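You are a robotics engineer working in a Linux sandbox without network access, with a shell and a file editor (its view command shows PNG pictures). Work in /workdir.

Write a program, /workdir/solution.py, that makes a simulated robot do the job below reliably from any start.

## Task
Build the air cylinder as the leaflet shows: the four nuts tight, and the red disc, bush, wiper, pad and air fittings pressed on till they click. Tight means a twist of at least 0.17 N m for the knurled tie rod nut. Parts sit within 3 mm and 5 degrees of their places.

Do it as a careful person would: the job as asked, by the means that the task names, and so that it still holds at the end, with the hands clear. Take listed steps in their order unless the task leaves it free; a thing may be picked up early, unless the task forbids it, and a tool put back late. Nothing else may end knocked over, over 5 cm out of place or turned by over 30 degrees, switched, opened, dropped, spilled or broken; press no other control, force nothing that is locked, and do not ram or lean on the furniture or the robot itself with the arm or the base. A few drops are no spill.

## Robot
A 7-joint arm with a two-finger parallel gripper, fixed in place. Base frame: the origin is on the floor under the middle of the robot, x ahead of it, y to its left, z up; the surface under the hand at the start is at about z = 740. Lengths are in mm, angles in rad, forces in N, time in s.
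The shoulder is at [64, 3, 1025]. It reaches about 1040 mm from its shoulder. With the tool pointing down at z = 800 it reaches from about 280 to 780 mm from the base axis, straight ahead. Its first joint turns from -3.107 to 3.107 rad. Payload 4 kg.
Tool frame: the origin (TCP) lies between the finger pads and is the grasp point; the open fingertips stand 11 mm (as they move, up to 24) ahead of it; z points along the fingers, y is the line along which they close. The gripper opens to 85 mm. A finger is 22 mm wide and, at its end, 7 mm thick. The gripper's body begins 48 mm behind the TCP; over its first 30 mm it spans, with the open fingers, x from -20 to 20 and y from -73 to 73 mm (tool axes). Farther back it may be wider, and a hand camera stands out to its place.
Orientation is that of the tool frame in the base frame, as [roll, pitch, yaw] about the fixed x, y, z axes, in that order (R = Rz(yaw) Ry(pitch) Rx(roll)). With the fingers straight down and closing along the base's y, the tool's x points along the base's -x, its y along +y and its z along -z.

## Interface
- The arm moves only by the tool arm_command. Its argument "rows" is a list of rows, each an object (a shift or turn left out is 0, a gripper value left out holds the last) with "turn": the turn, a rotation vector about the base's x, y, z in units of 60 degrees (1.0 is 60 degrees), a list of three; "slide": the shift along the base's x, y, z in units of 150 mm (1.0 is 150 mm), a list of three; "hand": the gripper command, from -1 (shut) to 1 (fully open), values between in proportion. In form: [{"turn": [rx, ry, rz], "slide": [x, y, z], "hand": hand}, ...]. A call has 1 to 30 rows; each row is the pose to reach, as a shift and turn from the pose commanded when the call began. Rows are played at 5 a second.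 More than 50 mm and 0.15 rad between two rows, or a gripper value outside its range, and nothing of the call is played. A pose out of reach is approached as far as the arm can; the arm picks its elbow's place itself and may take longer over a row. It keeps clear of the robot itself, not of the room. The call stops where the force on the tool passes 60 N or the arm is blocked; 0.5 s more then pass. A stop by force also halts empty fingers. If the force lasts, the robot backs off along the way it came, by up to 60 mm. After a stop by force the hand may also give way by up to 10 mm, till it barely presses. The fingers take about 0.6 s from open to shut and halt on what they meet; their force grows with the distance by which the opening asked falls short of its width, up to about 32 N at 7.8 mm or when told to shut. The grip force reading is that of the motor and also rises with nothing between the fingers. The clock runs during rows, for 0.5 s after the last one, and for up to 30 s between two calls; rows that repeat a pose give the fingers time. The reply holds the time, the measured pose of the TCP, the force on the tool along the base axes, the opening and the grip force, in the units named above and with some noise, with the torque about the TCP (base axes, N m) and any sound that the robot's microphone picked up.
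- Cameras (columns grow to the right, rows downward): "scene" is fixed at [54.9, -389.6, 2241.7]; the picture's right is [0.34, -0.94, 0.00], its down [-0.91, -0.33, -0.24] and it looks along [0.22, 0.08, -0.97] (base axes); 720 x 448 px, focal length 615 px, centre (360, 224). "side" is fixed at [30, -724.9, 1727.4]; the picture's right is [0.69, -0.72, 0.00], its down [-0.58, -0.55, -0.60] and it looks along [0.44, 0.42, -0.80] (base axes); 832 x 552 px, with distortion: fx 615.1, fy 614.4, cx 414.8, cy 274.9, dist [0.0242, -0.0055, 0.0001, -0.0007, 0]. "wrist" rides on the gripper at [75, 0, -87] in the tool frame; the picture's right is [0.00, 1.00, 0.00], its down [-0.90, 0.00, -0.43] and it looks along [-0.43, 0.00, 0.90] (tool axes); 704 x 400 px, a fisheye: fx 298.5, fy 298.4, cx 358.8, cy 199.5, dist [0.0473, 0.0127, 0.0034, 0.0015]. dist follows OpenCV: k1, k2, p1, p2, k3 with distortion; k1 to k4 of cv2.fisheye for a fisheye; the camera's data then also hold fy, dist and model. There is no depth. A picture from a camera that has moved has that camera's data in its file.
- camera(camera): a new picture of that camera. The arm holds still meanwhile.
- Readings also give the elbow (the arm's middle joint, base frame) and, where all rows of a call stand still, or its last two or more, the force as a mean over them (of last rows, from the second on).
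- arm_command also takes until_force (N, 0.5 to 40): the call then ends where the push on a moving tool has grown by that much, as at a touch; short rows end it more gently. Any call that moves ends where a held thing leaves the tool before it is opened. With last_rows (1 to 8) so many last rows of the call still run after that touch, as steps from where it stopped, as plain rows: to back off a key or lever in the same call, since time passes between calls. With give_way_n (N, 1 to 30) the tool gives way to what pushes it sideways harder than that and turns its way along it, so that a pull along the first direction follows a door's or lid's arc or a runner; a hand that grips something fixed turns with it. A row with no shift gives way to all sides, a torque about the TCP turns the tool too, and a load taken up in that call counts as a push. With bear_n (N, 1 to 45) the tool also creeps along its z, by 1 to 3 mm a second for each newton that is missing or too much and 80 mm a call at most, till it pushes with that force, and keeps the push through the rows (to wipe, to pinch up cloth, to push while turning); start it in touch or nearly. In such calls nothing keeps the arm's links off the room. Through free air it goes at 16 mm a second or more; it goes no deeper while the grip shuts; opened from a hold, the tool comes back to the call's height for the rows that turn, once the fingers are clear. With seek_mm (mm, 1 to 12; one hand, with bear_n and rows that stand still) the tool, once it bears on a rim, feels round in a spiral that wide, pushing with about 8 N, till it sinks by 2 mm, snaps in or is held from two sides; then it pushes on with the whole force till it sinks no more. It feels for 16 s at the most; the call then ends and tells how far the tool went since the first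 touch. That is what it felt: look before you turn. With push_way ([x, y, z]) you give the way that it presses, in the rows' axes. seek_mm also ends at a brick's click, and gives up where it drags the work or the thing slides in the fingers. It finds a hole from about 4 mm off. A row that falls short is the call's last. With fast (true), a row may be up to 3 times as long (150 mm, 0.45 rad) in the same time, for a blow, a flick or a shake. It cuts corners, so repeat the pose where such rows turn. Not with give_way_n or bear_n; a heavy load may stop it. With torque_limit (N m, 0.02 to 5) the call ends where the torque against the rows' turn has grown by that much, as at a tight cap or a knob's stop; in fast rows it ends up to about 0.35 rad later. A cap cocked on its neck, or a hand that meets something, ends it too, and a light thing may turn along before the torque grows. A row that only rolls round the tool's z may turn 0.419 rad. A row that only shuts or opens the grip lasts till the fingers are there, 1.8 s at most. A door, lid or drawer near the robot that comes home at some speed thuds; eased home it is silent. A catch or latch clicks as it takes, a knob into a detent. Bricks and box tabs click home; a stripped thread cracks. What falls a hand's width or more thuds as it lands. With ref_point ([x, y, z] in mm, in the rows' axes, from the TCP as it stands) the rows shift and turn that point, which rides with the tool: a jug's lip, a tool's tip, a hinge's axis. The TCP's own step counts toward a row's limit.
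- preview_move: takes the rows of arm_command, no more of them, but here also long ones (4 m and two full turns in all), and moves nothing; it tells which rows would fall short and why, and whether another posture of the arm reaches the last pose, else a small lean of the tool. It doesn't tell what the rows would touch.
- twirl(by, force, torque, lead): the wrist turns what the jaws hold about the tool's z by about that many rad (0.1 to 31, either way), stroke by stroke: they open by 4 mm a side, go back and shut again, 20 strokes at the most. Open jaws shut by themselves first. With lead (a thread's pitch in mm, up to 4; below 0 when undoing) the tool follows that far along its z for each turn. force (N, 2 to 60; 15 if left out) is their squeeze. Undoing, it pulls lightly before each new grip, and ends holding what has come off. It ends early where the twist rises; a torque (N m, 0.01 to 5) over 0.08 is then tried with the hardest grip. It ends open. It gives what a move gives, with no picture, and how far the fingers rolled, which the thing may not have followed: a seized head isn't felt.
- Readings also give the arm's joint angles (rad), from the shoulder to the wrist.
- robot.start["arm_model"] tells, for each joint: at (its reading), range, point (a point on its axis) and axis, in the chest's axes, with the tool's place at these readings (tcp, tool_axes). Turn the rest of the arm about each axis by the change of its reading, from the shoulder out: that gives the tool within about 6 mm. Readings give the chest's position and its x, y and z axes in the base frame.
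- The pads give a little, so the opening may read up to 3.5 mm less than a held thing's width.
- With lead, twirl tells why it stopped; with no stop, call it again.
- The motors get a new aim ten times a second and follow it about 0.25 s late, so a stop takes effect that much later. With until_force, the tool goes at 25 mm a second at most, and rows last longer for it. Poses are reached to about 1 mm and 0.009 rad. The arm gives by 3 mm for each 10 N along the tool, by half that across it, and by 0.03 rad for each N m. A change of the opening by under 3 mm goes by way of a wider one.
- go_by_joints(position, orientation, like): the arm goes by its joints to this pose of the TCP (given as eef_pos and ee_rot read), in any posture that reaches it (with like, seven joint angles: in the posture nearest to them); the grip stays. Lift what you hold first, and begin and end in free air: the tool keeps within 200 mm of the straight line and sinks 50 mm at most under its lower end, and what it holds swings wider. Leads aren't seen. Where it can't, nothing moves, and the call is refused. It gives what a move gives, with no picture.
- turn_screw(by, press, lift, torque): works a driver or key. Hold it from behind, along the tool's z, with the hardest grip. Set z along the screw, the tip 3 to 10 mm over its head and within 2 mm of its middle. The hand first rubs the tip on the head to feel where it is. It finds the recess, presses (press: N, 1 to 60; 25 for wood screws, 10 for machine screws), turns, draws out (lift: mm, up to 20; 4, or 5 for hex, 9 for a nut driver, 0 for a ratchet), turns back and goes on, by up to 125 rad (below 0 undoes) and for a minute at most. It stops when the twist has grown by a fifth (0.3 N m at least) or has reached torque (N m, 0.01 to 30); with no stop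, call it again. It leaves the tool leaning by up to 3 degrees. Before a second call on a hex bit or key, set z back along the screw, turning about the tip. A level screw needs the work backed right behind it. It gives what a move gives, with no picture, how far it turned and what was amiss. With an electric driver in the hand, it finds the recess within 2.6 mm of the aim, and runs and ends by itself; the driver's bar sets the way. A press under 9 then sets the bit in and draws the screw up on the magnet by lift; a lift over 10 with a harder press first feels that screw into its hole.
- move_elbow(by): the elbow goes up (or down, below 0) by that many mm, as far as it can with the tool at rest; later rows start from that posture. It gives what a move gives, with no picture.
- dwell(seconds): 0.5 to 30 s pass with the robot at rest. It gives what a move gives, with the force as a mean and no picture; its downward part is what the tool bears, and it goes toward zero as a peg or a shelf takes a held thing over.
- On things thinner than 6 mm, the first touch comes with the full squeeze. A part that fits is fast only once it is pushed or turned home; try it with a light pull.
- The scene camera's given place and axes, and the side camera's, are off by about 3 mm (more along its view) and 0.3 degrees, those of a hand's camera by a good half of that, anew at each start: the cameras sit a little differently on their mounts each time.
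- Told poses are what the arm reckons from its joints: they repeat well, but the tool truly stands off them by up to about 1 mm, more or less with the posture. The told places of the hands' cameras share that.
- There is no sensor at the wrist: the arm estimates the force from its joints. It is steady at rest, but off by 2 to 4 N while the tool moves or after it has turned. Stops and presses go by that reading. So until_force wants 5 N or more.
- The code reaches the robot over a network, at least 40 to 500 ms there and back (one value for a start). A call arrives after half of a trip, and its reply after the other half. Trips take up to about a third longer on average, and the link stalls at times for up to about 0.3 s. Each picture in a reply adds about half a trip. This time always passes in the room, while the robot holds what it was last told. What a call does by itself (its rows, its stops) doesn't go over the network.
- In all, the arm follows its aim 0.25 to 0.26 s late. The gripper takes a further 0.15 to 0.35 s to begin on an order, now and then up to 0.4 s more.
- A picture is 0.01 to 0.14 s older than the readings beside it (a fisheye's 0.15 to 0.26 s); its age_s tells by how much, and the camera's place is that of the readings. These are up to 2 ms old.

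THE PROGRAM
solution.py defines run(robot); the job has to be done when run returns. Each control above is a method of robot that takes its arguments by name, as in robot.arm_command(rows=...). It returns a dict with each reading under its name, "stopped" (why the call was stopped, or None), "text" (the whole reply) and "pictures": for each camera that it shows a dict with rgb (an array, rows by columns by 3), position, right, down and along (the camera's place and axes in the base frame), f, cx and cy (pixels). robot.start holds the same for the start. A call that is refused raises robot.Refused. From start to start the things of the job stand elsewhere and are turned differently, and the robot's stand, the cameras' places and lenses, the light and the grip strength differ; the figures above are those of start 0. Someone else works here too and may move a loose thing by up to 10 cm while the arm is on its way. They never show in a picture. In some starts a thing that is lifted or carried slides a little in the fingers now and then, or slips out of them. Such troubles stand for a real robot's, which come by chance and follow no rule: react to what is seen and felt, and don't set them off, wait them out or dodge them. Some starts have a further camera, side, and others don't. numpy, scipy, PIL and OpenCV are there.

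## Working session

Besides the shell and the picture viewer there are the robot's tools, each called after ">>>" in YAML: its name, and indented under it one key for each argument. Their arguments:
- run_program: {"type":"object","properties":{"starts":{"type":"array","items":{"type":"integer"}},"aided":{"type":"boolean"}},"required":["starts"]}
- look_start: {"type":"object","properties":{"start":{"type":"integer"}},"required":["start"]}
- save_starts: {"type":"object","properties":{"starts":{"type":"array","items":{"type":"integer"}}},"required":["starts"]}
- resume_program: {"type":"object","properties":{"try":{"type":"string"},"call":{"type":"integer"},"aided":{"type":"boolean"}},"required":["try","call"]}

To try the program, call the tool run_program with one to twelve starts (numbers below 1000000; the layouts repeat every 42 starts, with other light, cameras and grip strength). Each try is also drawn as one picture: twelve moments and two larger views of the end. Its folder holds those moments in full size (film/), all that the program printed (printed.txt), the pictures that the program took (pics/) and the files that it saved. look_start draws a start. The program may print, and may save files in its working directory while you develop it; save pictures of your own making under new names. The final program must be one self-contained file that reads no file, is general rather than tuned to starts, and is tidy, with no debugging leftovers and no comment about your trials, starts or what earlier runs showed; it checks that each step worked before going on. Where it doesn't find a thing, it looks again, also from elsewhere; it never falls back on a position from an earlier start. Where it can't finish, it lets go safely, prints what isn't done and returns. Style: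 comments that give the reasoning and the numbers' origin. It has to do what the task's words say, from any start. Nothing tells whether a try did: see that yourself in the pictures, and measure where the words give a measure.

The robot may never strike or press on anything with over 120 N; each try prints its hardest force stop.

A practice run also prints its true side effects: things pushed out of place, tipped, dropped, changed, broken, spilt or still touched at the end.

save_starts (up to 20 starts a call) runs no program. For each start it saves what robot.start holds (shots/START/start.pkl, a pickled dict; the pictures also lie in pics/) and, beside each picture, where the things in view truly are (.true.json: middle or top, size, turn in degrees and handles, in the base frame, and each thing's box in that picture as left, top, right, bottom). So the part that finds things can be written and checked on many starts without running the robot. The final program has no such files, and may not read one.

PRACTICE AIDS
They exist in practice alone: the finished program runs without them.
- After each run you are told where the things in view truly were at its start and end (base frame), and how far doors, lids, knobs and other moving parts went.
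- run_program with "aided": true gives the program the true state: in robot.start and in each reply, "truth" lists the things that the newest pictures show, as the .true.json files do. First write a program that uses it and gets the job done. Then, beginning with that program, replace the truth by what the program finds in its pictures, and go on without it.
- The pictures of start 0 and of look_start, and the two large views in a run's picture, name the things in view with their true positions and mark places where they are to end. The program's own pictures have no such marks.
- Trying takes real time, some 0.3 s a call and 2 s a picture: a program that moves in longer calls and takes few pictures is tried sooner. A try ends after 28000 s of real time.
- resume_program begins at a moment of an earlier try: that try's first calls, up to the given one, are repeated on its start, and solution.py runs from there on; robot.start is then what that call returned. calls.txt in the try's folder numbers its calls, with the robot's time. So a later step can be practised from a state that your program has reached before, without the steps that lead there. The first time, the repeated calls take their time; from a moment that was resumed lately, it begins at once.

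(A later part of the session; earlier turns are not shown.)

```bash
cd /workdir; ls -la dev dev/src runs; wc -l dev/src/*.py
```

```text
dev:
total 76
drwxr-xr-x 3 agent agent 4096 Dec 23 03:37 .
drwxr-xr-x 7 agent agent 4096 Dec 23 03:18 ..
-rw-r--r-- 1 agent agent 3824 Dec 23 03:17 base0.py
-rw-r--r-- 1 agent agent 5849 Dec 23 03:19 base1.py
-rw-r--r-- 1 agent agent 1276 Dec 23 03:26 devlog.py
-rw-r--r-- 1 agent agent  458 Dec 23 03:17 e1.py
-rw-r--r-- 1 agent agent 1173 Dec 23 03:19 e2.py
-rw-r--r-- 1 agent agent  744 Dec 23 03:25 e3.py
-rw-r--r-- 1 agent agent  451 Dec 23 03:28 e4.py
-rw-r--r-- 1 agent agent 1685 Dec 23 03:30 e5.py
-rw-r--r-- 1 agent agent  746 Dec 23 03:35 e6.py
-rw-r--r-- 1 agent agent  582 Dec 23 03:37 e7.py
-rw-r--r-- 1 agent agent 2464 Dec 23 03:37 exp.py
-rw-r--r-- 1 agent agent 1608 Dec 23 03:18 kin0.py
-rw-r--r-- 1 agent agent 1387 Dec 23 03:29 meas.py
-rw-r--r-- 1 agent agent  861 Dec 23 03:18 mont.py
-rw-r--r-- 1 agent agent 1258 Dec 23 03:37 off.py
drwxr-xr-x 2 agent agent 4096 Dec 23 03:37 src

dev/src:
total 44
drwxr-xr-x 2 agent agent  4096 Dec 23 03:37 .
drwxr-xr-x 3 agent agent  4096 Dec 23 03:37 ..
-rw-r--r-- 1 agent agent  2860 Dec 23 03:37 10_geom.py
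-rw-r--r-- 1 agent agent  5105 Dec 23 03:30 20_view.py
-rw-r--r-- 1 agent agent  7296 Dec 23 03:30 30_arm.py
-rw-r--r-- 1 agent agent  2753 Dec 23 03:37 40_fixture.py
-rw-r--r-- 1 agent agent 11516 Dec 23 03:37 45_shapes.py

runs:
total 56
drwxr-xr-x 14 agent agent 4096 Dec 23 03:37 .
drwxr-xr-x  7 agent agent 4096 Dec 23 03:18 ..
drwxr-xr-x  4 agent agent 4096 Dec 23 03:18 003_start0
drwxr-xr-x  4 agent agent 4096 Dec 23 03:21 004_start0
drwxr-xr-x  4 agent agent 4096 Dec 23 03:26 005_start11
drwxr-xr-x  4 agent agent 4096 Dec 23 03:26 005_start14
drwxr-xr-x  4 agent agent 4096 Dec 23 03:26 005_start22
drwxr-xr-x  4 agent agent 4096 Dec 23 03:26 005_start23
drwxr-xr-x  4 agent agent 4096 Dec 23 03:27 006_start22
drwxr-xr-x  3 agent agent 4096 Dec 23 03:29 007_start22
drwxr-xr-x  4 agent agent 4096 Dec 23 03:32 008_start22
drwxr-xr-x  4 agent agent 4096 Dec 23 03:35 009_start22
drwxr-xr-x  4 agent agent 4096 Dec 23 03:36 010_start22
drwxr-xr-x  4 agent agent 4096 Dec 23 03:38 011_start22
  106 dev/src/10_geom.py
  100 dev/src/20_view.py
  149 dev/src/30_arm.py
   54 dev/src/40_fixture.py
  221 dev/src/45_shapes.py
  630 total
```

```bash
cd /workdir/dev; cat src/10_geom.py src/20_view.py
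```

```text
import cv2
import numpy as np
from scipy import ndimage
from scipy.optimize import least_squares
from scipy.spatial.transform import Rotation

# ---------------------------------------------------------------------------------------------
# Geometry and the hand camera
# ---------------------------------------------------------------------------------------------

UP = np.array([0.0, 0.0, 1.0])
BENCH = 740.0  # height of the work surface, from the robot's description


def vec(*values):
    return np.array(values, float)


def norm(v):
    return np.linalg.norm(v, axis=-1)


def unit(v):
    v = np.asarray(v, float)
    return v / (norm(v)[..., None] + 1e-12)


def wrap(angle):
    return (angle + np.pi) % (2 * np.pi) - np.pi


def level(angle):
    """The horizontal unit vector(s) with this heading."""
    return np.stack([np.cos(angle), np.sin(angle), np.zeros_like(angle, float)], -1)


def heading(v):
    return np.arctan2(v[1], v[0])


def at_height(p, z):
    return vec(p[0], p[1], z)


def rot(rotvec):
    return cv2.Rodrigues(np.asarray(rotvec, float))[0]


def rotvec_of(matrix):
    return Rotation.from_matrix(matrix).as_rotvec()


def angle_between(a, b):
    return np.arctan2(norm(np.cross(a, b)), np.sum(a * b, -1))


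def swing(a, b):
    """The shortest turn from direction a to direction b, as a rotation vector."""
    return unit(np.cross(a, b)) * angle_between(a, b)


def hand_axes(yaw, lean=(0, 0, 0)):
    """Tool axes with the fingers down and the camera's side toward yaw, then leant."""
    return rot(lean) @ rot(UP * yaw) @ np.diag([1.0, -1.0, -1.0])


def yaw_and_lean(axes):
    lean = swing(-UP, axes[:, 2])
    return heading((rot(-lean) @ axes)[:, 0]), lean


def sample(image, uv):
    """Bilinear values of an image at pixel positions of any shape."""
    flat = uv.reshape(-1, 2).astype(np.float32)
    count = len(flat)
    grid = np.resize(flat, (-(-count // 1024), 1024, 2))  # remap wants sides under 32767
    values = cv2.remap(image, grid, None, cv2.INTER_LINEAR, borderMode=cv2.BORDER_REPLICATE)
    return values.reshape((-1,) + image.shape[2:])[:count].reshape(uv.shape[:-1] + image.shape[2:])


class Pose:
    def __init__(self, pos, axes=np.eye(3)):
        self.pos, self.axes = np.asarray(pos, float), axes

    def out(self, points):
        """From this frame to the outer one."""
        return np.asarray(points, float) @ self.axes.T + self.pos

    def into(self, points):
        return (points - self.pos) @ self.axes

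    def __mul__(self, inner):
        return Pose(self.out(inner.pos), self.axes @ inner.axes)

    def inverse(self):
        return Pose(-self.pos @ self.axes, self.axes.T)

    @property
    def axis(self):
        return self.axes[:, 2]


def standing(pos, axis=UP):
    return Pose(pos, rot(swing(UP, axis)) if axis[2] > -0.999 else np.diag([1.0, -1.0, -1.0]))


def tip_ahead(opening):
    """How far the fingertips stand ahead of the TCP. They swing on 57.5 mm links, which gives
    the described 11 mm when open and 24 mm when shut."""
    return np.sqrt(57.5 ** 2 - (opening / 2 - 5.5) ** 2) - 33.2


def finger_prisms(opening):
    """The gripper's pieces as (half width in x, outline in y and z), measured in the hand
    camera's pictures: pad, its backing, inner link, middle joint, outer link; then the palm."""
    y, z = opening / 2, tip_ahead(opening)
    one_side = [
        (11.0, [(y, z), (y + 7, z), (y + 7, z - 38), (y, z - 38)]),
        (8.0, [(y + 7, z - 9), (y + 13, z - 11), (y + 13, z - 38), (y + 7, z - 38)]),
        (14.0, [(y, z - 38), (y + 13, z - 37), (22, -72), (8, -66)]),
        (8.0, [(y + 10, z - 42), (y + 28, z - 45), (y + 28, z - 62), (y + 4, z - 62)]),
        (14.0, [(y + 20, z - 44), (y + 32, z - 45), (71, -78), (56, -78)])]
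    prisms = [(w, np.array(o) * [side, 1]) for w, o in one_side for side in (1, -1)]
    return prisms + [(20.0, vec((-25, -52), (25, -52), (40, -78), (-40, -78)))]


def ramp(x, zero, one):
    return np.clip((x - zero) / (one - zero), 0, 1)


class View:
    """A picture of the hand camera (a fisheye) with its place, and the colours in it."""

    def __init__(self, picture, tool_pos, tool_axes, opening, mount):
        self.rgb = np.asarray(picture["rgb"], np.float32)
        self.focal = vec(picture["f"], picture["fy"])
        self.centre = vec(picture["cx"], picture["cy"])
        self.lens = np.r_[picture["dist"][::-1], 1.0]
        u, _, vt = np.linalg.svd(np.array([picture[k] for k in ("right", "down", "along")]).T)
        self.told = np.array(picture["position"], float), u @ vt
        self.tool_pos, self.tool_axes = tool_pos, tool_axes
        self.remount(mount)
        self.clear = self._outside_gripper(opening)
        self._colours = {}

    def remount(self, mount):
        """Corrects the told place by a shift and a turn in the camera's own axes."""
        self.pos = self.told[0] + self.told[1] @ mount[:3]
        self.axes = self.told[1] @ rot(mount[3:])

    def project(self, points):
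        q = (points - self.pos) @ self.axes
        off = np.hypot(q[..., 0], q[..., 1]) + 1e-9
        angle = np.minimum(np.arctan2(off, q[..., 2]), 1.5)
        scale = angle * np.polyval(self.lens, angle * angle) / off
        return q[..., :2] * scale[..., None] * self.focal + self.centre

    def sees(self, uv):
        return sample(self.clear, uv)

    def _outside_gripper(self, opening):
        mask = np.zeros(self.rgb.shape[:2], np.uint8)
        cv2.circle(mask, tuple(int(c) for c in self.centre), 345, 1, -1)  # the lens' bright disc
        mask[:2] = mask[-2:] = mask[:, :2] = mask[:, -2:] = 0
        for half, outline in finger_prisms(opening):
            corners = vec(*[(x, y, z) for x in (half, -half) for y, z in outline])
            uv = self.project(self.tool_pos + corners @ self.tool_axes.T)
            cv2.fillConvexPoly(mask, cv2.convexHull(np.round(uv).astype(np.int32)), 0)
        return cv2.erode(mask, np.ones((5, 5), np.uint8)).astype(np.float32)

    def colour(self, name):
        """How much (0 to 1) each pixel is of that colour. Light and colour cast vary, so the
        log ratios of red and blue to green, and log brightness, count from the green mat's."""
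        if not self._colours:
            r, g, b = cv2.split(np.log(cv2.GaussianBlur(self.rgb, (0, 0), 0.6) + 10))
            tones = np.stack([r - g, b - g, g])
            greenish = (tones[0] < -0.11) & (tones[1] < 0) & (g > 4) & (self.clear > 0)
            mat = np.median(tones[:, greenish], 1) if greenish.sum() > 500 else vec(-.17, -.15, 5)
            self._colours["tones"] = tones - mat[:, None, None].astype(np.float32)
        if name not in self._colours:
            self._colours[name] = COLOURS[name](*self._colours["tones"]).astype(np.float32)
        return self._colours[name]


def greyness(r, b):
    return ramp(r + b, 0.08, 0.2) * ramp(abs(r - b - 0.03), 0.24, 0.14)


# Typical (red, blue, brightness) against the mat: black (.16, .15, -.7), metal and white (.18,
# .14, .4), blue (-.2, .6), brown (.29, .03, -.5), red (1.2, .1), yellow and brass (.3, -.7),
# green (-.46, -.33). The ramps lie about half way between neighbours.
COLOURS = {
    "mat": lambda r, b, v: ramp(np.hypot(r, b), 0.16, 0.08) * ramp(v, -0.9, -0.6),
    "black": lambda r, b, v: np.maximum(greyness(r, b) * ramp(v, -0.15, -0.45),
                                        ramp(v, -0.5, -0.8) * ramp(abs(r - b), 0.24, 0.14)),
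    "light": lambda r, b, v: greyness(r, b) * ramp(v, -0.35, -0.05),
    "grey": lambda r, b, v: greyness(r, b),
    "blue": lambda r, b, v: ramp(b - r, 0.18, 0.5),
    "brown": lambda r, b, v: (ramp(r - b, 0.09, 0.19) * ramp(v, -0.05, -0.3) * ramp(r, 0.6, 0.45)
                              * ramp(b, -0.2, -0.1)),
    "red": lambda r, b, v: ramp(r, 0.4, 0.75) * ramp(b, -0.35, -0.2),
    "yellow": lambda r, b, v: ramp(r - b, 0.2, 0.45) * ramp(b, -0.05, -0.2),
    "green": lambda r, b, v: ramp(r, -0.1, -0.3) * ramp(b, -0.05, -0.18),
}
```

```bash
cd /workdir/dev; cat src/30_arm.py src/40_fixture.py
```

```text
# ---------------------------------------------------------------------------------------------
# The arm
# ---------------------------------------------------------------------------------------------

class Setback(Exception):
    """A step did not go as meant; the caller may put things right and try again."""


class Arm:
    """Moves by poses. Rows count from the commanded pose, which the robot doesn't tell; it is
    kept here as `aim`, and learnt anew from the readings after every stop."""

    def __init__(self, robot):
        self.robot = robot
        self.opening_asked = 85.0
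        self.sounds = ""
        self._take(robot.start)
        self._forget_aim()
        model = robot.start["arm_model"]
        points = np.array(model["point"]) + robot.start["chest position"]
        self.shoulder = at_height(points[0], points[1][2])
        self.upper = norm(points[3] - points[1])
        self.fore = norm(points[5] - points[3])
        self.hand = norm(np.array(model["tcp"]) - model["point"][5])
        self.limits = np.array(model["range"])

    def _take(self, reply):
        self.reply = reply
        self.pos = np.array(reply["eef_pos"], float)
        self.axes = Rotation.from_euler("xyz", reply["ee_rot"]).as_matrix()
        self.force = np.array(reply["contact_force"], float)
        self.opening = reply["opening"]
        self.stopped = reply["stopped"]
        self.sounds += " ".join(s for s in reply["text"].lower().split("\n") if "sound" in s)

    def _forget_aim(self):
        self.aim, self.aim_axes, self.agreed = self.pos, self.axes, 0

    def _learn_aim(self):
        """Free moves end up to 0.6 mm off at random, so their running mean is the aim's error."""
        self.agreed = 1 if norm(self.pos - self.aim) > 1.6 else min(self.agreed + 1, 6)
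        self.aim = self.aim + (self.pos - self.aim) / self.agreed
        self.aim_axes = rot(rotvec_of(self.axes @ self.aim_axes.T) / self.agreed) @ self.aim_axes

    def call(self, control, **arguments):
        try:
            reply = getattr(self.robot, control)(**arguments)
        except self.robot.Refused as refusal:
            raise Setback(f"the robot refused a move: {refusal}")
        if "eef_pos" in reply:
            self._take(reply)
        return reply

    def posture(self, pos, axes, margin=0.1):
        """Joint angles with the elbow straight up, or None where the pose is out of reach."""
        wrist = pos - axes[:, 2] * self.hand - self.shoulder
        a, b, d = self.upper, self.fore, norm(wrist)
        if not a - b < d < a + b - 80 * margin:
            return None
        bend = np.arccos((d * d - a * a - b * b) / (2 * a * b))
        lift = angle_between(wrist, UP) - np.arctan2(b * np.sin(bend), a + b * np.cos(bend))
        m = (rot(UP * heading(wrist)) @ rot([0, lift + bend, 0])).T @ axes @ np.diag([-1, -1, 1])
        joints = vec(heading(wrist), lift, 0, bend, -np.arctan2(m[1, 2], m[0, 2]),
                     np.arccos(np.clip(m[2, 2], -1, 1)), -np.arctan2(m[2, 1], -m[2, 0]))
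        inside = (joints > self.limits[:, 0] + margin) & (joints < self.limits[:, 1] - margin)
        return joints if inside.all() else None

    def bearing(self, pos):
        return heading(pos - self.shoulder)

    def radius(self, pos):
        return norm((pos - self.shoulder)[:2])

    def polar(self, bearing, radius, z):
        return at_height(self.shoulder + radius * level(bearing), z)

    def play(self, poses, opening=None, **options):
        """Sends poses as rows, 30 to a call. False if a call was stopped or fell short."""
        if opening is not None:
            self.opening_asked = float(np.clip(opening, 0, 85))
        for first in range(0, len(poses), 30):
            batch = poses[first:first + 30]
            rows = [{"slide": ((pos - self.aim) / 150).tolist(),
                     "turn": (rotvec_of(axes @ self.aim_axes.T) / (np.pi / 3)).tolist(),
                     "hand": self.opening_asked / 42.5 - 1} for pos, axes in batch]
            reply = self.call("arm_command", rows=rows, **options)
            self.aim, self.aim_axes = batch[-1]
            if self.stopped or "out of reach" in reply["text"] or "bear_n" in options:
                self._forget_aim()
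                return False
        return True

    def line(self, pos, axes=None, step=40.0, start=None):
        """Poses along a straight line; a row may be 50 mm and 0.15 rad long at most."""
        pos0, axes0 = start or (self.aim, self.aim_axes)
        turn = np.zeros(3) if axes is None else rotvec_of(axes @ axes0.T)
        count = int(max(norm(pos - pos0) / step, norm(turn) / 0.13)) + 1
        return [(pos0 + (pos - pos0) * s, rot(turn * s) @ axes0)
                for s in np.arange(1, count + 1) / count]

    def arc(self, pos, axes, start=None):
        """Poses round the robot's axis. The yaw is counted from the outward direction, which is
        the middle of the last joint's range, so the way never crosses that joint's end."""
        ends = []
        for p, a in (start or (self.aim, self.aim_axes), (pos, axes)):
            yaw, lean = yaw_and_lean(a)
            bearing = self.bearing(p)
            outward = self.bearing(p - a[:, 2] * self.hand)
            ends.append(vec(bearing, self.radius(p), p[2], wrap(yaw - outward) + outward,
                            *rot(-UP * bearing) @ lean))
        d = ends[1] - ends[0]
        length = norm(vec(d[0] * max(ends[0][1], ends[1][1]), d[1], d[2]))
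        turn = abs(d[3]) + norm(d[4:]) + abs(d[0]) * max(norm(ends[0][4:]), norm(ends[1][4:]))
        count = int(max(length / 42, turn / 0.13)) + 1
        return [(self.polar(*w[:3]), hand_axes(w[3], rot(UP * w[0]) @ w[4:]))
                for w in ends[0] + np.outer(np.arange(1, count + 1) / count, d)]

    def follow(self, poses, opening=None):
        """Plays a way through free air and rests at its end, so that a picture may follow."""
        if not self.play(poses + poses[-1:], opening):
            raise Setback(f"the arm did not get through ({self.stopped or 'out of reach'})")
        self._learn_aim()

    def move(self, pos, axes=None, step=40.0, opening=None):
        self.follow(self.line(pos, axes, step), opening)

    def settle(self, pos, axes, within=0.3):
        """The arm ignores steps under a millimetre and ends others a little off, so a pose is
        taken anew from 2 mm higher until it is hit closely enough sideways."""
        self.move(pos, axes)
        for attempt in range(8):
            if norm((pos - self.pos)[:2]) < within + 0.02 * attempt:
                break
            self.move(pos + UP * (2.0, 0.0, 1.5, -0.5)[attempt % 4], axes)

    def set_opening(self, opening):
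        self.play([(self.aim, self.aim_axes)] * 2, opening)

    def touch(self, pos, force, step=5.0):
        """Moves toward pos at 25 mm/s or less; True if it met something on the way."""
        return not self.play(self.line(pos, step=step), until_force=force)

    def straighten(self, pos, axes):
        """Goes to a pose by the joints, so that the elbow ends straight up."""
        self.call("go_by_joints", position=pos.tolist(), like=self.posture(pos, axes, 0).tolist(),
                  orientation=Rotation.from_matrix(axes).as_euler("xyz").tolist())
        self._forget_aim()


# ---------------------------------------------------------------------------------------------
# The fixture, and the hand camera's true place
# ---------------------------------------------------------------------------------------------

# The fixture's frame has its origin on the bench under the cylinder's axis and y toward the base's
# port. Its measures, like those of the parts, were triangulated from close pictures.
SCREWS = vec(*[(x, y, 12.6) for x in (56, -56) for y in (76, -76)])


def find_screw(view, near, reach):
    """Pixel of the bright ring of a screw head (8 mm, with a 3.4 mm socket), or None."""
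    res = 0.25
    span = np.arange(-reach - 7, reach + 7.01, res)
    grid = near + np.stack([*np.meshgrid(span, span), np.zeros((len(span),) * 2)], -1)
    r = np.hypot(*np.mgrid[-28:29, -28:29]) * res
    ring = cv2.GaussianBlur(((r > 1.7) & (r < 4)).astype(np.float32), (0, 0), 3)
    match = cv2.matchTemplate(sample(view.rgb, view.project(grid)).mean(2), ring,
                              cv2.TM_CCOEFF_NORMED)
    _, best, _, (col, row) = cv2.minMaxLoc(match)
    labels, _ = ndimage.label(match > best - 0.05)
    row, col = ndimage.center_of_mass((match - best + 0.05) * (labels == labels[row, col]))
    uv = view.project(near + vec(col * res - reach, row * res - reach, 0))
    return uv if best > 0.82 and view.sees(uv) > 0.5 else None


def calibrate(views, fixture, mount, height_known):
    """Fits the fixture's pose and the camera's mount to the plate's screws in several views."""
    x = np.r_[fixture.pos, rotvec_of(fixture.axes), mount]
    start = np.r_[fixture.pos, 0, 0, x[5], np.zeros(6)]
    # Spreads of what is known beforehand; the mount's are those of the robot's description.
    spread = vec(20, 20, 0.02 if height_known else 2, 0.002, 0.002, 1, 3, 3, 3, *[0.004] * 3)
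    for reach in (10, 3):
        found = []
        for view in views:
            view.remount(x[6:])
            for screw in SCREWS:
                uv = find_screw(view, Pose(x[:3], rot(x[3:6])).out(screw), reach)
                if uv is not None:
                    found.append((view, screw, uv))

        def misses(x):
            for view in views:
                view.remount(x[6:])
            pose = Pose(x[:3], rot(x[3:6]))
            pixels = [(view.project(pose.out(screw)) - uv) / 0.25 for view, screw, uv in found]
            return np.concatenate(pixels + [(x - start) / spread])

        fit = least_squares(misses, x, loss="soft_l1", x_scale=np.minimum(spread, 1))
        x = fit.x
    good = int((norm(fit.fun[:-12].reshape(-1, 2)) < 3).sum())
    log('calib', x[:3], x[3:6]*1000, x[6:9], x[9:]*1000, good, len(found), fit.fun[:-12].std()/4)  # DEV
    return Pose(x[:3], rot(x[3:6])), x[6:], good
```

```bash
cd /workdir/dev; cat src/45_shapes.py
```

```text
# ---------------------------------------------------------------------------------------------
# The parts' shapes, and fitting them to pictures
# ---------------------------------------------------------------------------------------------

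def circle(radius, z, centre=(0, 0)):
    """Points and tangents round a level circle."""
    angles = np.linspace(0, 2 * np.pi, int(16 + 1.3 * radius), endpoint=False)
    return level(angles) * radius + vec(*centre, z), level(angles + np.pi / 2)


def stretch(a, b):
    """Points and tangents along a straight edge, short of its corners."""
    count = int(norm(b - a) / 4) + 1
    return a + np.outer((np.arange(count) + 0.5) / count, b - a), np.tile(unit(b - a), (count, 1))


class Shape:
    """A turned part as it is to be fitted: bands (top, radius, colour of the faces, colour of
    the side) from its foot at z = 0 up. Polished sides mirror the room and have no colour.
    grip is the band that the fingers hold; tips is the height of their ends then."""

    round = True

    def __init__(self, name, bands, bore, grip, tips, count=1):
        self.name, self.bore, self.tips, self.count = name, bore, tips, count
        self.bands = [(low, *band) for low, band in zip([0] + [b[0] for b in bands], bands)]
        self.height = bands[-1][0]
        self.radius = max(band[1] for band in bands)
        self.width = 2 * bands[grip][1]
        self.flat = self.height < 10

    def edges(self, eye):
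        found = [circle(self.bore, z) for z in (0, self.height) if self.bore]
        for low, top, radius, _, _ in self.bands:
            found += [circle(radius, low), circle(radius, top)]
            if norm(eye[:2]) > 1.5 * radius:
                for side in (1, -1):
                    p = radius * level(heading(eye) + side * np.arccos(radius / norm(eye[:2])))
                    found.append(stretch(p + UP * low, p + UP * top))
        return found

    def surfaces(self, eye, rays, shrink):
        """Per surface: the distance along each ray, whether the ray meets it, and its colour."""
        a, b = np.sum(rays[:, :2] ** 2, 1) + 1e-12, rays[:, :2] @ eye[:2]
        bore = self.bore and self.bore + shrink
        for low, top, radius, face, side in self.bands:
            low, top, radius = low + shrink, top - shrink, radius - shrink
            for z in (low, top):
                t = (z - eye[2]) / (rays[:, 2] + 1e-12)
                r = norm(eye[:2] + rays[:, :2] * t[:, None])
                yield t, (r <= radius) & (r >= bore), face
            for r, sign, colour in ((radius, -1, side), (bore, 1, side if self.flat else "")):
                root = b * b - a * (eye[:2] @ eye[:2] - r * r)
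                t = (sign * np.sqrt(np.maximum(root, 0)) - b) / a
                z = eye[2] + t * rays[:, 2]
                yield t, (root > 0) & (z > low) & (z < top), colour

    def cast(self, eye, points, shrink=0.0):
        """Distance and colour ("air" for none) of what is first met toward each point."""
        depth, seen = np.full(len(points), np.inf), np.full(len(points), "air", "U6")
        for t, met, colour in self.surfaces(eye, unit(points - eye), shrink):
            nearer = met & (t > 0) & (t < depth)
            depth[nearer], seen[nearer] = t[nearer], colour
        return depth, seen

    def outline(self, eye):
        """The edges seen from eye: points, the way across each, the colours ahead and behind."""
        points, along = map(np.concatenate, zip(*self.edges(eye)))
        across = unit(np.cross(along, points - eye))
        keep = self.cast(eye, points, 0.1)[0] > norm(points - eye) - 0.05
        points, across = points[keep], across[keep]
        return (points, across, self.cast(eye, points + 1.2 * across)[1],
                self.cast(eye, points - 1.2 * across)[1])

    def lowest(self, axis):
        """Height of the lowest point over the origin when the part's axis points this way."""
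        sine = np.hypot(axis[0], axis[1])
        return min(z * axis[2] - radius * sine for low, top, radius, _, _ in self.bands
                   for z in (low, top))


class Cord(Shape):
    """An O-ring: its outline runs at the cord's radius from its middle circle."""

    def outline(self, eye):
        half = self.height / 2
        middle, along = circle(self.radius - half, half)
        across = unit(np.cross(along, middle - eye))
        across = np.r_[across, -across]
        return (np.r_[middle, middle] - half * across, across, np.full(len(across), "black"),
                np.full(len(across), "air"))


class Plate(Shape):
    """A level face with holes, given by its corners; bands may stand on it."""

    round = False

    def __init__(self, corners, holes, face, *arguments):
        super().__init__(*arguments)
        self.corners, self.holes, self.face = np.array(corners, float), holes, face

    def edges(self, eye):
        corners = [at_height(c, self.face) for c in self.corners]
        return (super().edges(eye) + [circle(r, self.face, (x, y)) for x, y, r in self.holes]
                + [stretch(a, b) for a, b in zip(corners, corners[1:] + corners[:1])])

    def surfaces(self, eye, rays, shrink):
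        yield from super().surfaces(eye, rays, shrink)
        t = (self.face - shrink - eye[2]) / (rays[:, 2] + 1e-12)
        x, y = (eye[:2] + rays[:, :2] * t[:, None]).T
        met = np.zeros(len(t), bool)
        for a, b in zip(self.corners, np.roll(self.corners, 1, 0)):
            met ^= ((a[1] > y) != (b[1] > y)) & (x < a[0])  # all edges run along x or y
        for hole_x, hole_y, r in self.holes:
            met &= np.hypot(x - hole_x, y - hole_y) > r
        yield t, met, "light"


def ring(name, colour, outside, bore, height):
    return Shape(name, [(height, outside / 2, colour, colour)], bore / 2, 0, 0.8)


TIE_RODS = [(30, 30), (-30, -30), (30, -30), (-30, 30)]  # crosswise, the order of tightening
PORT = 58.0  # from the cylinder's axis to the port in either lug

SEAL = Cord("barrel seal", [(4, 29, "black", "black")], 25, 0, 0.2)
ROD = Shape("piston rod", [(14, 6, "", ""), (19, 24.5, "light", ""), (33, 13.8, "light", "light"),
                           (125, 8, "", ""), (137, 4.8, "light", "")], 0, 3, 98)
BLUE = ring("piston seal", "blue", 49, 28.2, 8)
BROWN = ring("sensor ring", "brown", 46, 28.2, 6)
RED = ring("retaining disc", "red", 49, 16.4, 8)
YELLOW = ring("cushion ring", "yellow", 34, 16.4, 6)
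BARREL = Shape("cylinder barrel", [(64, 28, "light", "")], 25, 0, 46)
HEAD = Plate([(-40, -40), (40, -40), (40, -13), (70, -13), (70, 13), (40, 13), (40, 40), (-40, 40)],
             [(x, y, 4.7) for x, y in TIE_RODS] + [(PORT, 0, 5.2), (0, 0, 11)], 24,
             "cylinder head", [(24, 16.7, "", ""), (36, 16.7, "light", "light")], 12, 1, 25.5)
NUT = Shape("tie rod nut", [(9, 8.2, "black", "black"), (22.6, 12, "black", "black")], 0, 1, 10, 4)
BUSH = Shape("rod bush", [(16, 10.8, "yellow", "yellow"), (24, 14, "yellow", "yellow")], 8.4, 1, 17)
WIPER = Shape("rod wiper ring", [(6.5, 14, "green", "green"), (8, 12.6, "green", "green")], 8.3, 0,
              1.5)
PAD = Shape("pressure pad", [(18, 13.5, "black", "black"), (24, 20, "light", "light")], 0, 1, 12)
FITTING = Shape("air fitting", [(9, 4.8, "yellow", "yellow"), (16, 8, "", ""), (25, 7, "", ""),
                                (29, 6.5, "blue", "blue")], 0, 2, 17, 2)


def likeness(shape, pose, views, shifts=np.zeros((1, 3))):
    """For each shift of the pose, how well (up to 1) the part's colours end at its outline."""
    total, seen, count = np.zeros(len(shifts)), np.zeros(len(shifts)), 0
    for view in views:
        points, across, ahead, behind = shape.outline(pose.into(view.pos))
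        step = max(1.2, 1.3 * norm(view.pos - pose.pos) / view.focal[0])  # past the blur
        for colour in set(ahead) | set(behind):
            side = (ahead == colour).astype(float) - (behind == colour)
            if colour in COLOURS and side.any():
                edge, inward = points[side != 0], (across * side[:, None])[side != 0] * step
                inside = view.project(pose.out(edge + inward) + shifts[:, None])
                outside = view.project(pose.out(edge - inward) + shifts[:, None])
                clear = view.sees(inside) * view.sees(outside)
                image = view.colour(colour)
                total += np.sum(clear * sample(image, inside) * (1 - sample(image, outside)), 1)
                seen += clear.sum(1)
                count += len(edge)
    return total / np.maximum(seen, 0.4 * count + 1e-9)


def trace_edges(shape, pose, view, reach):
    """Seeks each edge of the outline within reach pixels. Gives the part's points, where they
    are seen, the direction across the edge (out of the part), and how clear the edge is."""
    points, across, ahead, behind = shape.outline(pose.into(view.pos))
    swap = ~np.isin(behind, list(COLOURS))
    across = np.where(swap[:, None], -across, across)
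    inner, outer = np.where(swap, ahead, behind), np.where(swap, behind, ahead)
    uv = view.project(pose.out(points))
    normal = unit(view.project(pose.out(points + 0.1 * across)) - uv)
    steps = np.arange(-reach - 1, reach + 1.01, 0.25)
    line = uv[:, None] + steps[:, None] * normal[:, None]
    slope = norm(ndimage.gaussian_filter1d(sample(view.rgb, line), 2.5, 1, order=1, mode="nearest"))
    liking = np.tile(np.exp(-(steps / reach) ** 2), (len(uv), 1))
    for colour in set(inner) & set(COLOURS):
        own = (inner == colour) & (outer != colour)
        shift = 1.5 * normal[own, None]
        image = view.colour(colour)
        liking[own] *= 0.15 + ramp(sample(image, line[own] - shift)
                                   - sample(image, line[own] + shift), 0, 0.7)
    peaks = (slope[:, 4:-4] >= slope[:, 3:-5]) & (slope[:, 4:-4] > slope[:, 5:-3])
    merit = (slope * liking)[:, 4:-4] * peaks
    best, rows = merit.argmax(1) + 4, np.arange(len(uv))
    before, peak, after = (slope[rows, best + k] for k in (-1, 0, 1))
    offset = steps[best] + 0.125 * (after - before) / np.maximum(2 * peak - before - after, 1e-6)
    weight = ramp(merit.max(1), 0.3, 2.0) * view.sees(line[:, 0]) * view.sees(line[:, -1])
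    weight *= np.where(np.isin(inner, list(COLOURS)) & (inner != outer), 1.0, 0.25)
    keep = weight > 0.05
    return points[keep], (uv + offset[:, None] * normal)[keep], normal[keep], weight[keep]


def refine(shape, pose, views, spread=(20, 20, 20), tilt=1.0, reaches=(4, 2.5, 1.5)):
    """Fits a pose to the edges in the views. spread (mm) and tilt (rad) tell how far it may
    be off. Chamfers and blur make outlines a little thinner; that is fitted along."""
    middle = pose.out(UP * shape.height / 2)
    known = vec(*spread, tilt, tilt, 1e-3 if shape.round else 1.0, 0.5)

    def moved(x):
        turn = rot(pose.axes @ x[3:6])
        return Pose(middle + x[:3] + turn @ (pose.pos - middle), turn @ pose.axes)

    def misses(x):
        at, found = moved(x), []
        for view, (points, uv, normal, weight) in zip(views, traces):
            miss = np.sum((view.project(at.out(points)) - uv) * normal, 1) + x[6]
            found.append(weight * miss / np.sqrt(0.25 + miss * miss))  # stray edges count little
        return np.concatenate(found + [x / known])

    x = np.zeros(7)
    for reach in reaches:
        traces = [trace_edges(shape, moved(x), view, reach) for view in views]
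        x = least_squares(misses, x, x_scale=np.minimum(known, [1, 1, 1, .05, .05, .05, 1]),
                          max_nfev=15).x
    return moved(x)
```

```bash
cd /workdir/dev; cat devlog.py exp.py e7.py off.py mont.py; cat ../runs/011_start22/log.txt | tail -40; ls ../runs/011_start22
```

```text
# dev-only logging
import builtins, pickle, time as _time
np.set_printoptions(precision=2,suppress=True,linewidth=200)
_log=open('log.txt','w')
def log(*a): builtins.print(*a,file=_log,flush=True)
_STD=('time_s','eef_pos','ee_rot','contact_force','torque','opening','grip_force','joint angles','elbow','chest','joints allow','mean force')
_call=Arm.call; NCALL=[0]
def _logged(self,control,**k):
    r=_call(self,control,**k); NCALL[0]+=1
    if control!='camera':
        y,l=yaw_and_lean(self.axes)
        log('  #%d'%NCALL[0],control if control!='arm_command' else len(k['rows']),{a:b for a,b in k.items() if a not in('rows','like','position','orientation')} or '',r['eef_pos'],'yaw %.3f lean %.3f %.3f'%(y,l[0],l[1]),'F',r['contact_force'],'o',r['opening'],r['grip_force'],'q3',r['joint angles'][2],'t',r['time_s'],r['stopped'] or '',[l for l in r['text'].split('\n') if not l.startswith(_STD) and l!=r['stopped']] or '')
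    else:
        from PIL import Image
        log('  #%d pic'%NCALL[0])
        p=dict(r['pictures'][k['camera']]); p['pose']=(self.pos,self.axes,self.opening); p['truth']=r.get('truth')
        Image.fromarray(p.pop('rgb')).save('p%04d.png'%NCALL[0],compress_level=1); pickle.dump(p,open('p%04d.pkl'%NCALL[0],'wb'))
    return r
Arm.call=_logged
MOUNT=vec(0.61,0.34,-0.71,-0.00212,0.00186,0.00126)
F=Pose([509.54,-50.89,740.3])
NAMES={'barrel seal':SEAL,'piston rod':ROD,'piston seal':BLUE,'sensor ring':BROWN,'cushion ring':YELLOW,'cylinder barrel':BARREL,'cylinder head':HEAD,'retaining disc':RED,'knurled tie rod nut':NUT,'rod bush':BUSH,'rod wiper ring':WIPER,'pressure pad':PAD,'air fitting':FITTING}
T0=pickle.load(open('/workdir/runs/006_start22/start.pkl','rb'))['truth']
def look(a,s=None):
    r=a.call('camera',camera='wrist')
    for t in r.get('truth',[]):
        if NAMES[t['name']] is s and norm((t['centre']-F.pos)[:2])<80: log('TRUTH',t['name'],np.array(t['centre'])-[510,-50,740],'foot',t['foot_top_z'][0]-740,'tilt',t['tilt'],'yaw',t['yaw'])
    return View(r['pictures']['wrist'],a.pos,a.axes,a.opening,MOUNT)
def go(a,p,R,z=1000,opening=None):
    w=a.line(at_height(a.aim,max(z,a.aim[2]))); w+=a.arc(at_height(p,z),R,w[-1]); w+=a.line(p,start=w[-1]); a.follow(w,opening)
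def pick(a,s,yaw,i=0,axis=UP,at=None):
    t=[t for t in T0 if NAMES[t['name']] is s][i]; c=np.array(t['centre'] if at is None else at)+[-0.5,-0.9,0.3]; p=standing(c-axis*s.height/2,axis)
    if s is HEAD: p=Pose(p.pos-15*level(np.radians(t['yaw'])),rot(UP*np.radians(t['yaw'])))
    log('PICK',s.name)
    go(a,at_height(p.pos,900),hand_axes(yaw),z=960 if a.radius(c)<680 else 950,opening=s.width+12); v=[look(a)]
    p=refine(s,p,v,spread=(5,5,0.5),tilt=0.1 if axis[2]<1 else 0.002)
    R=hand_axes(yaw,swing(UP,p.axis)); tcp=lambda p:p.out(UP*(s.tips+tip_ahead(s.width)))
    a.move(tcp(p)+p.axis*(s.height-s.tips+10),R); v.append(look(a))
    p=refine(s,p,v,spread=(5,5,0.5),tilt=0.1 if axis[2]<1 else 0.002)
    R=hand_axes(yaw,swing(UP,p.axis)); a.move(tcp(p),R,step=10); a.set_opening(s.width-10)
    held=Pose(a.pos,a.axes).inverse()*p; held.pos[1]=0
    log('held prior',held.pos,held.axis); inhand(a,s,held)
    a.move(a.aim+UP*30,step=15)
    return held
def inhand(a,s,held):
    v=look(a); t=Pose(a.pos,a.axes); p=refine(s,t*held,[v],spread=(2,2,0.3),tilt=0.02); h=t.inverse()*p
    log('held',h.pos,h.axis*1000,likeness(s,p,[v])); return h
def over(a,s,held,xy,z,yaw,ztravel=1000):
    R=hand_axes(yaw); go(a,F.out([*xy,z])-R@held.pos,R,ztravel); held=inhand(a,s,held)
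    a.settle(F.out([*xy,z])-R@held.pos,R); return held
def foot(a,held): return F.into(Pose(a.pos,a.axes).out(held.pos))
def lower(a,held,z,f=6):
    r=a.touch(a.aim+UP*(z-foot(a,held)[2]),f); log('lowered',r,foot(a,held)); return r
def run(robot):
    a=Arm(robot)
    h=pick(a,SEAL,0,axis=unit([0.15,0,1])); h=over(a,SEAL,h,(0,0),140,1.57); lower(a,h,31); look(a,SEAL); a.set_opening(64); a.move(F.out([0,0,190])); look(a,SEAL)
    h=pick(a,ROD,1.57); h=over(a,ROD,h,(0,0),135,1.57,1020); lower(a,h,26); look(a,ROD); a.set_opening(30); a.move(F.out([0,0,200])); look(a,ROD)
    for s,y in ((BLUE,1.57),(BROWN,1.57),(RED,1.57)):
        h=pick(a,s,y); h=over(a,s,h,(0,0),172,1.57); lower(a,h,60); a.settle(a.aim+UP*2,a.aim_axes); look(a,s); a.set_opening(s.width+8); look(a,s); a.move(F.out([0,0,200])); look(a,s)
import glob,pickle,json,sys,os,time
from PIL import Image
for _f in sorted(glob.glob('/workdir/dev/src/*.py')): exec(compile(open(_f).read(),_f,'exec'))
np.set_printoptions(precision=2,suppress=True,linewidth=200)
from mont import mont
log=print
def lv(f,mount=np.zeros(6)):
    p=pickle.load(open(f[:-4]+'.pkl','rb')); p['rgb']=np.array(Image.open(f[:-4]+'.png').convert('RGB')); v=View(p,*p['pose'],mount); v.truth=p.get('truth'); v.file=f; return v
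NAMES={'barrel seal':SEAL,'piston rod':ROD,'piston seal':BLUE,'sensor ring':BROWN,'cushion ring':YELLOW,'cylinder barrel':BARREL,'cylinder head':HEAD,'retaining disc':RED,'knurled tie rod nut':NUT,'rod bush':BUSH,'rod wiper ring':WIPER,'pressure pad':PAD,'air fitting':FITTING}
def draw(view,items,centre=None,half=60,scale=4):
    c=np.round(view.project(items[0][1].out(UP*items[0][0].height/2) if centre is None else centre)).astype(int)
    M=np.array([[scale,0,scale*(half-c[0])],[0,scale,scale*(half-c[1])]],float)
    im=cv2.warpAffine(view.rgb.astype(np.uint8),M,(int(2*half*scale),)*2,flags=cv2.INTER_CUBIC)
    for s,p in items:
        for q in view.project(p.out(s.outline(p.into(view.pos))[0])):
            cv2.circle(im,tuple(int(round(k)) for k in M@[*q,1]),1,(255,0,255),-1)
    return im
import sys,glob
from PIL import Image, ImageDraw
def mont(files,cols,out='/tmp/a.png',crop=None,scale=1):
    ims=[Image.open(f).convert('RGB') if isinstance(f,str) else Image.fromarray(f) for f in files]
    if crop: ims=[m.crop(crop) for m in ims]
    ims=[m.resize((int(m.width*scale),int(m.height*scale)),Image.LANCZOS) for m in ims]
    w=max(m.width for m in ims);h=max(m.height for m in ims)
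    W=Image.new('RGB',(w*cols,h*((len(ims)+cols-1)//cols)))
    for i,m in enumerate(ims):
        if isinstance(files[i],str): ImageDraw.Draw(m).text((2,2),files[i].split('/')[-1][:-4],fill=(255,255,0))
        W.paste(m,(i%cols*w,i//cols*h))
    W.save(out)
if __name__=='__main__':
    cols=int(sys.argv[1]); scale=float(sys.argv[2]); crop=None if sys.argv[3]=='-' else tuple(map(int,sys.argv[3].split(',')))
    mont(sys.argv[4:],cols,crop=crop,scale=scale)
PICK barrel seal
  #1 30  [592.5, 103.7, 930.6] yaw -0.004 lean -0.002 0.000 F [0.9, 0.8, -0.4] o 70.4 0.0 q3 -0.075 t 100.4  
  #2 2  [593.1, 102.9, 899.7] yaw -0.004 lean -0.001 0.000 F [-0.2, 0.3, 1.0] o 70.4 0.1 q3 -0.072 t 101.7  
  #3 pic
  #4 5  [595.2, 99.4, 777.2] yaw 0.000 lean 0.118 0.078 F [0.5, 0.8, 0.1] o 70.4 0.1 q3 -0.134 t 104.7  
  #5 pic
  #6 3  [595.0, 101.1, 763.9] yaw -0.000 lean 0.130 0.080 F [-0.9, 1.5, 1.2] o 70.4 0.1 q3 -0.141 t 107.4  
  #7 2  [597.2, 99.2, 767.4] yaw 0.004 lean 0.130 0.081 F [1.7, -1.2, 5.4] o 50.9 7.7 q3 -0.141 t 109.8  
held prior [-2.1   0.   23.28] [ 0. -0. -1.]
  #8 pic
held [-1.4  -1.98 23.43] [  26.62  -12.2  -999.57] [0.59]
  #9 4  [594.2, 101.9, 776.9] yaw 0.006 lean 0.134 0.085 F [0.3, 1.0, 2.1] o 47.2 0.2 q3 -0.143 t 112.2 stopped in row 3: the held thing left the tool; the commanded pose is now the measured one 
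calls.txt
film
film.png
log.txt
p0003.pkl
p0003.png
p0005.pkl
p0005.png
p0008.pkl
p0008.png
pics
printed.txt
solution.py
```

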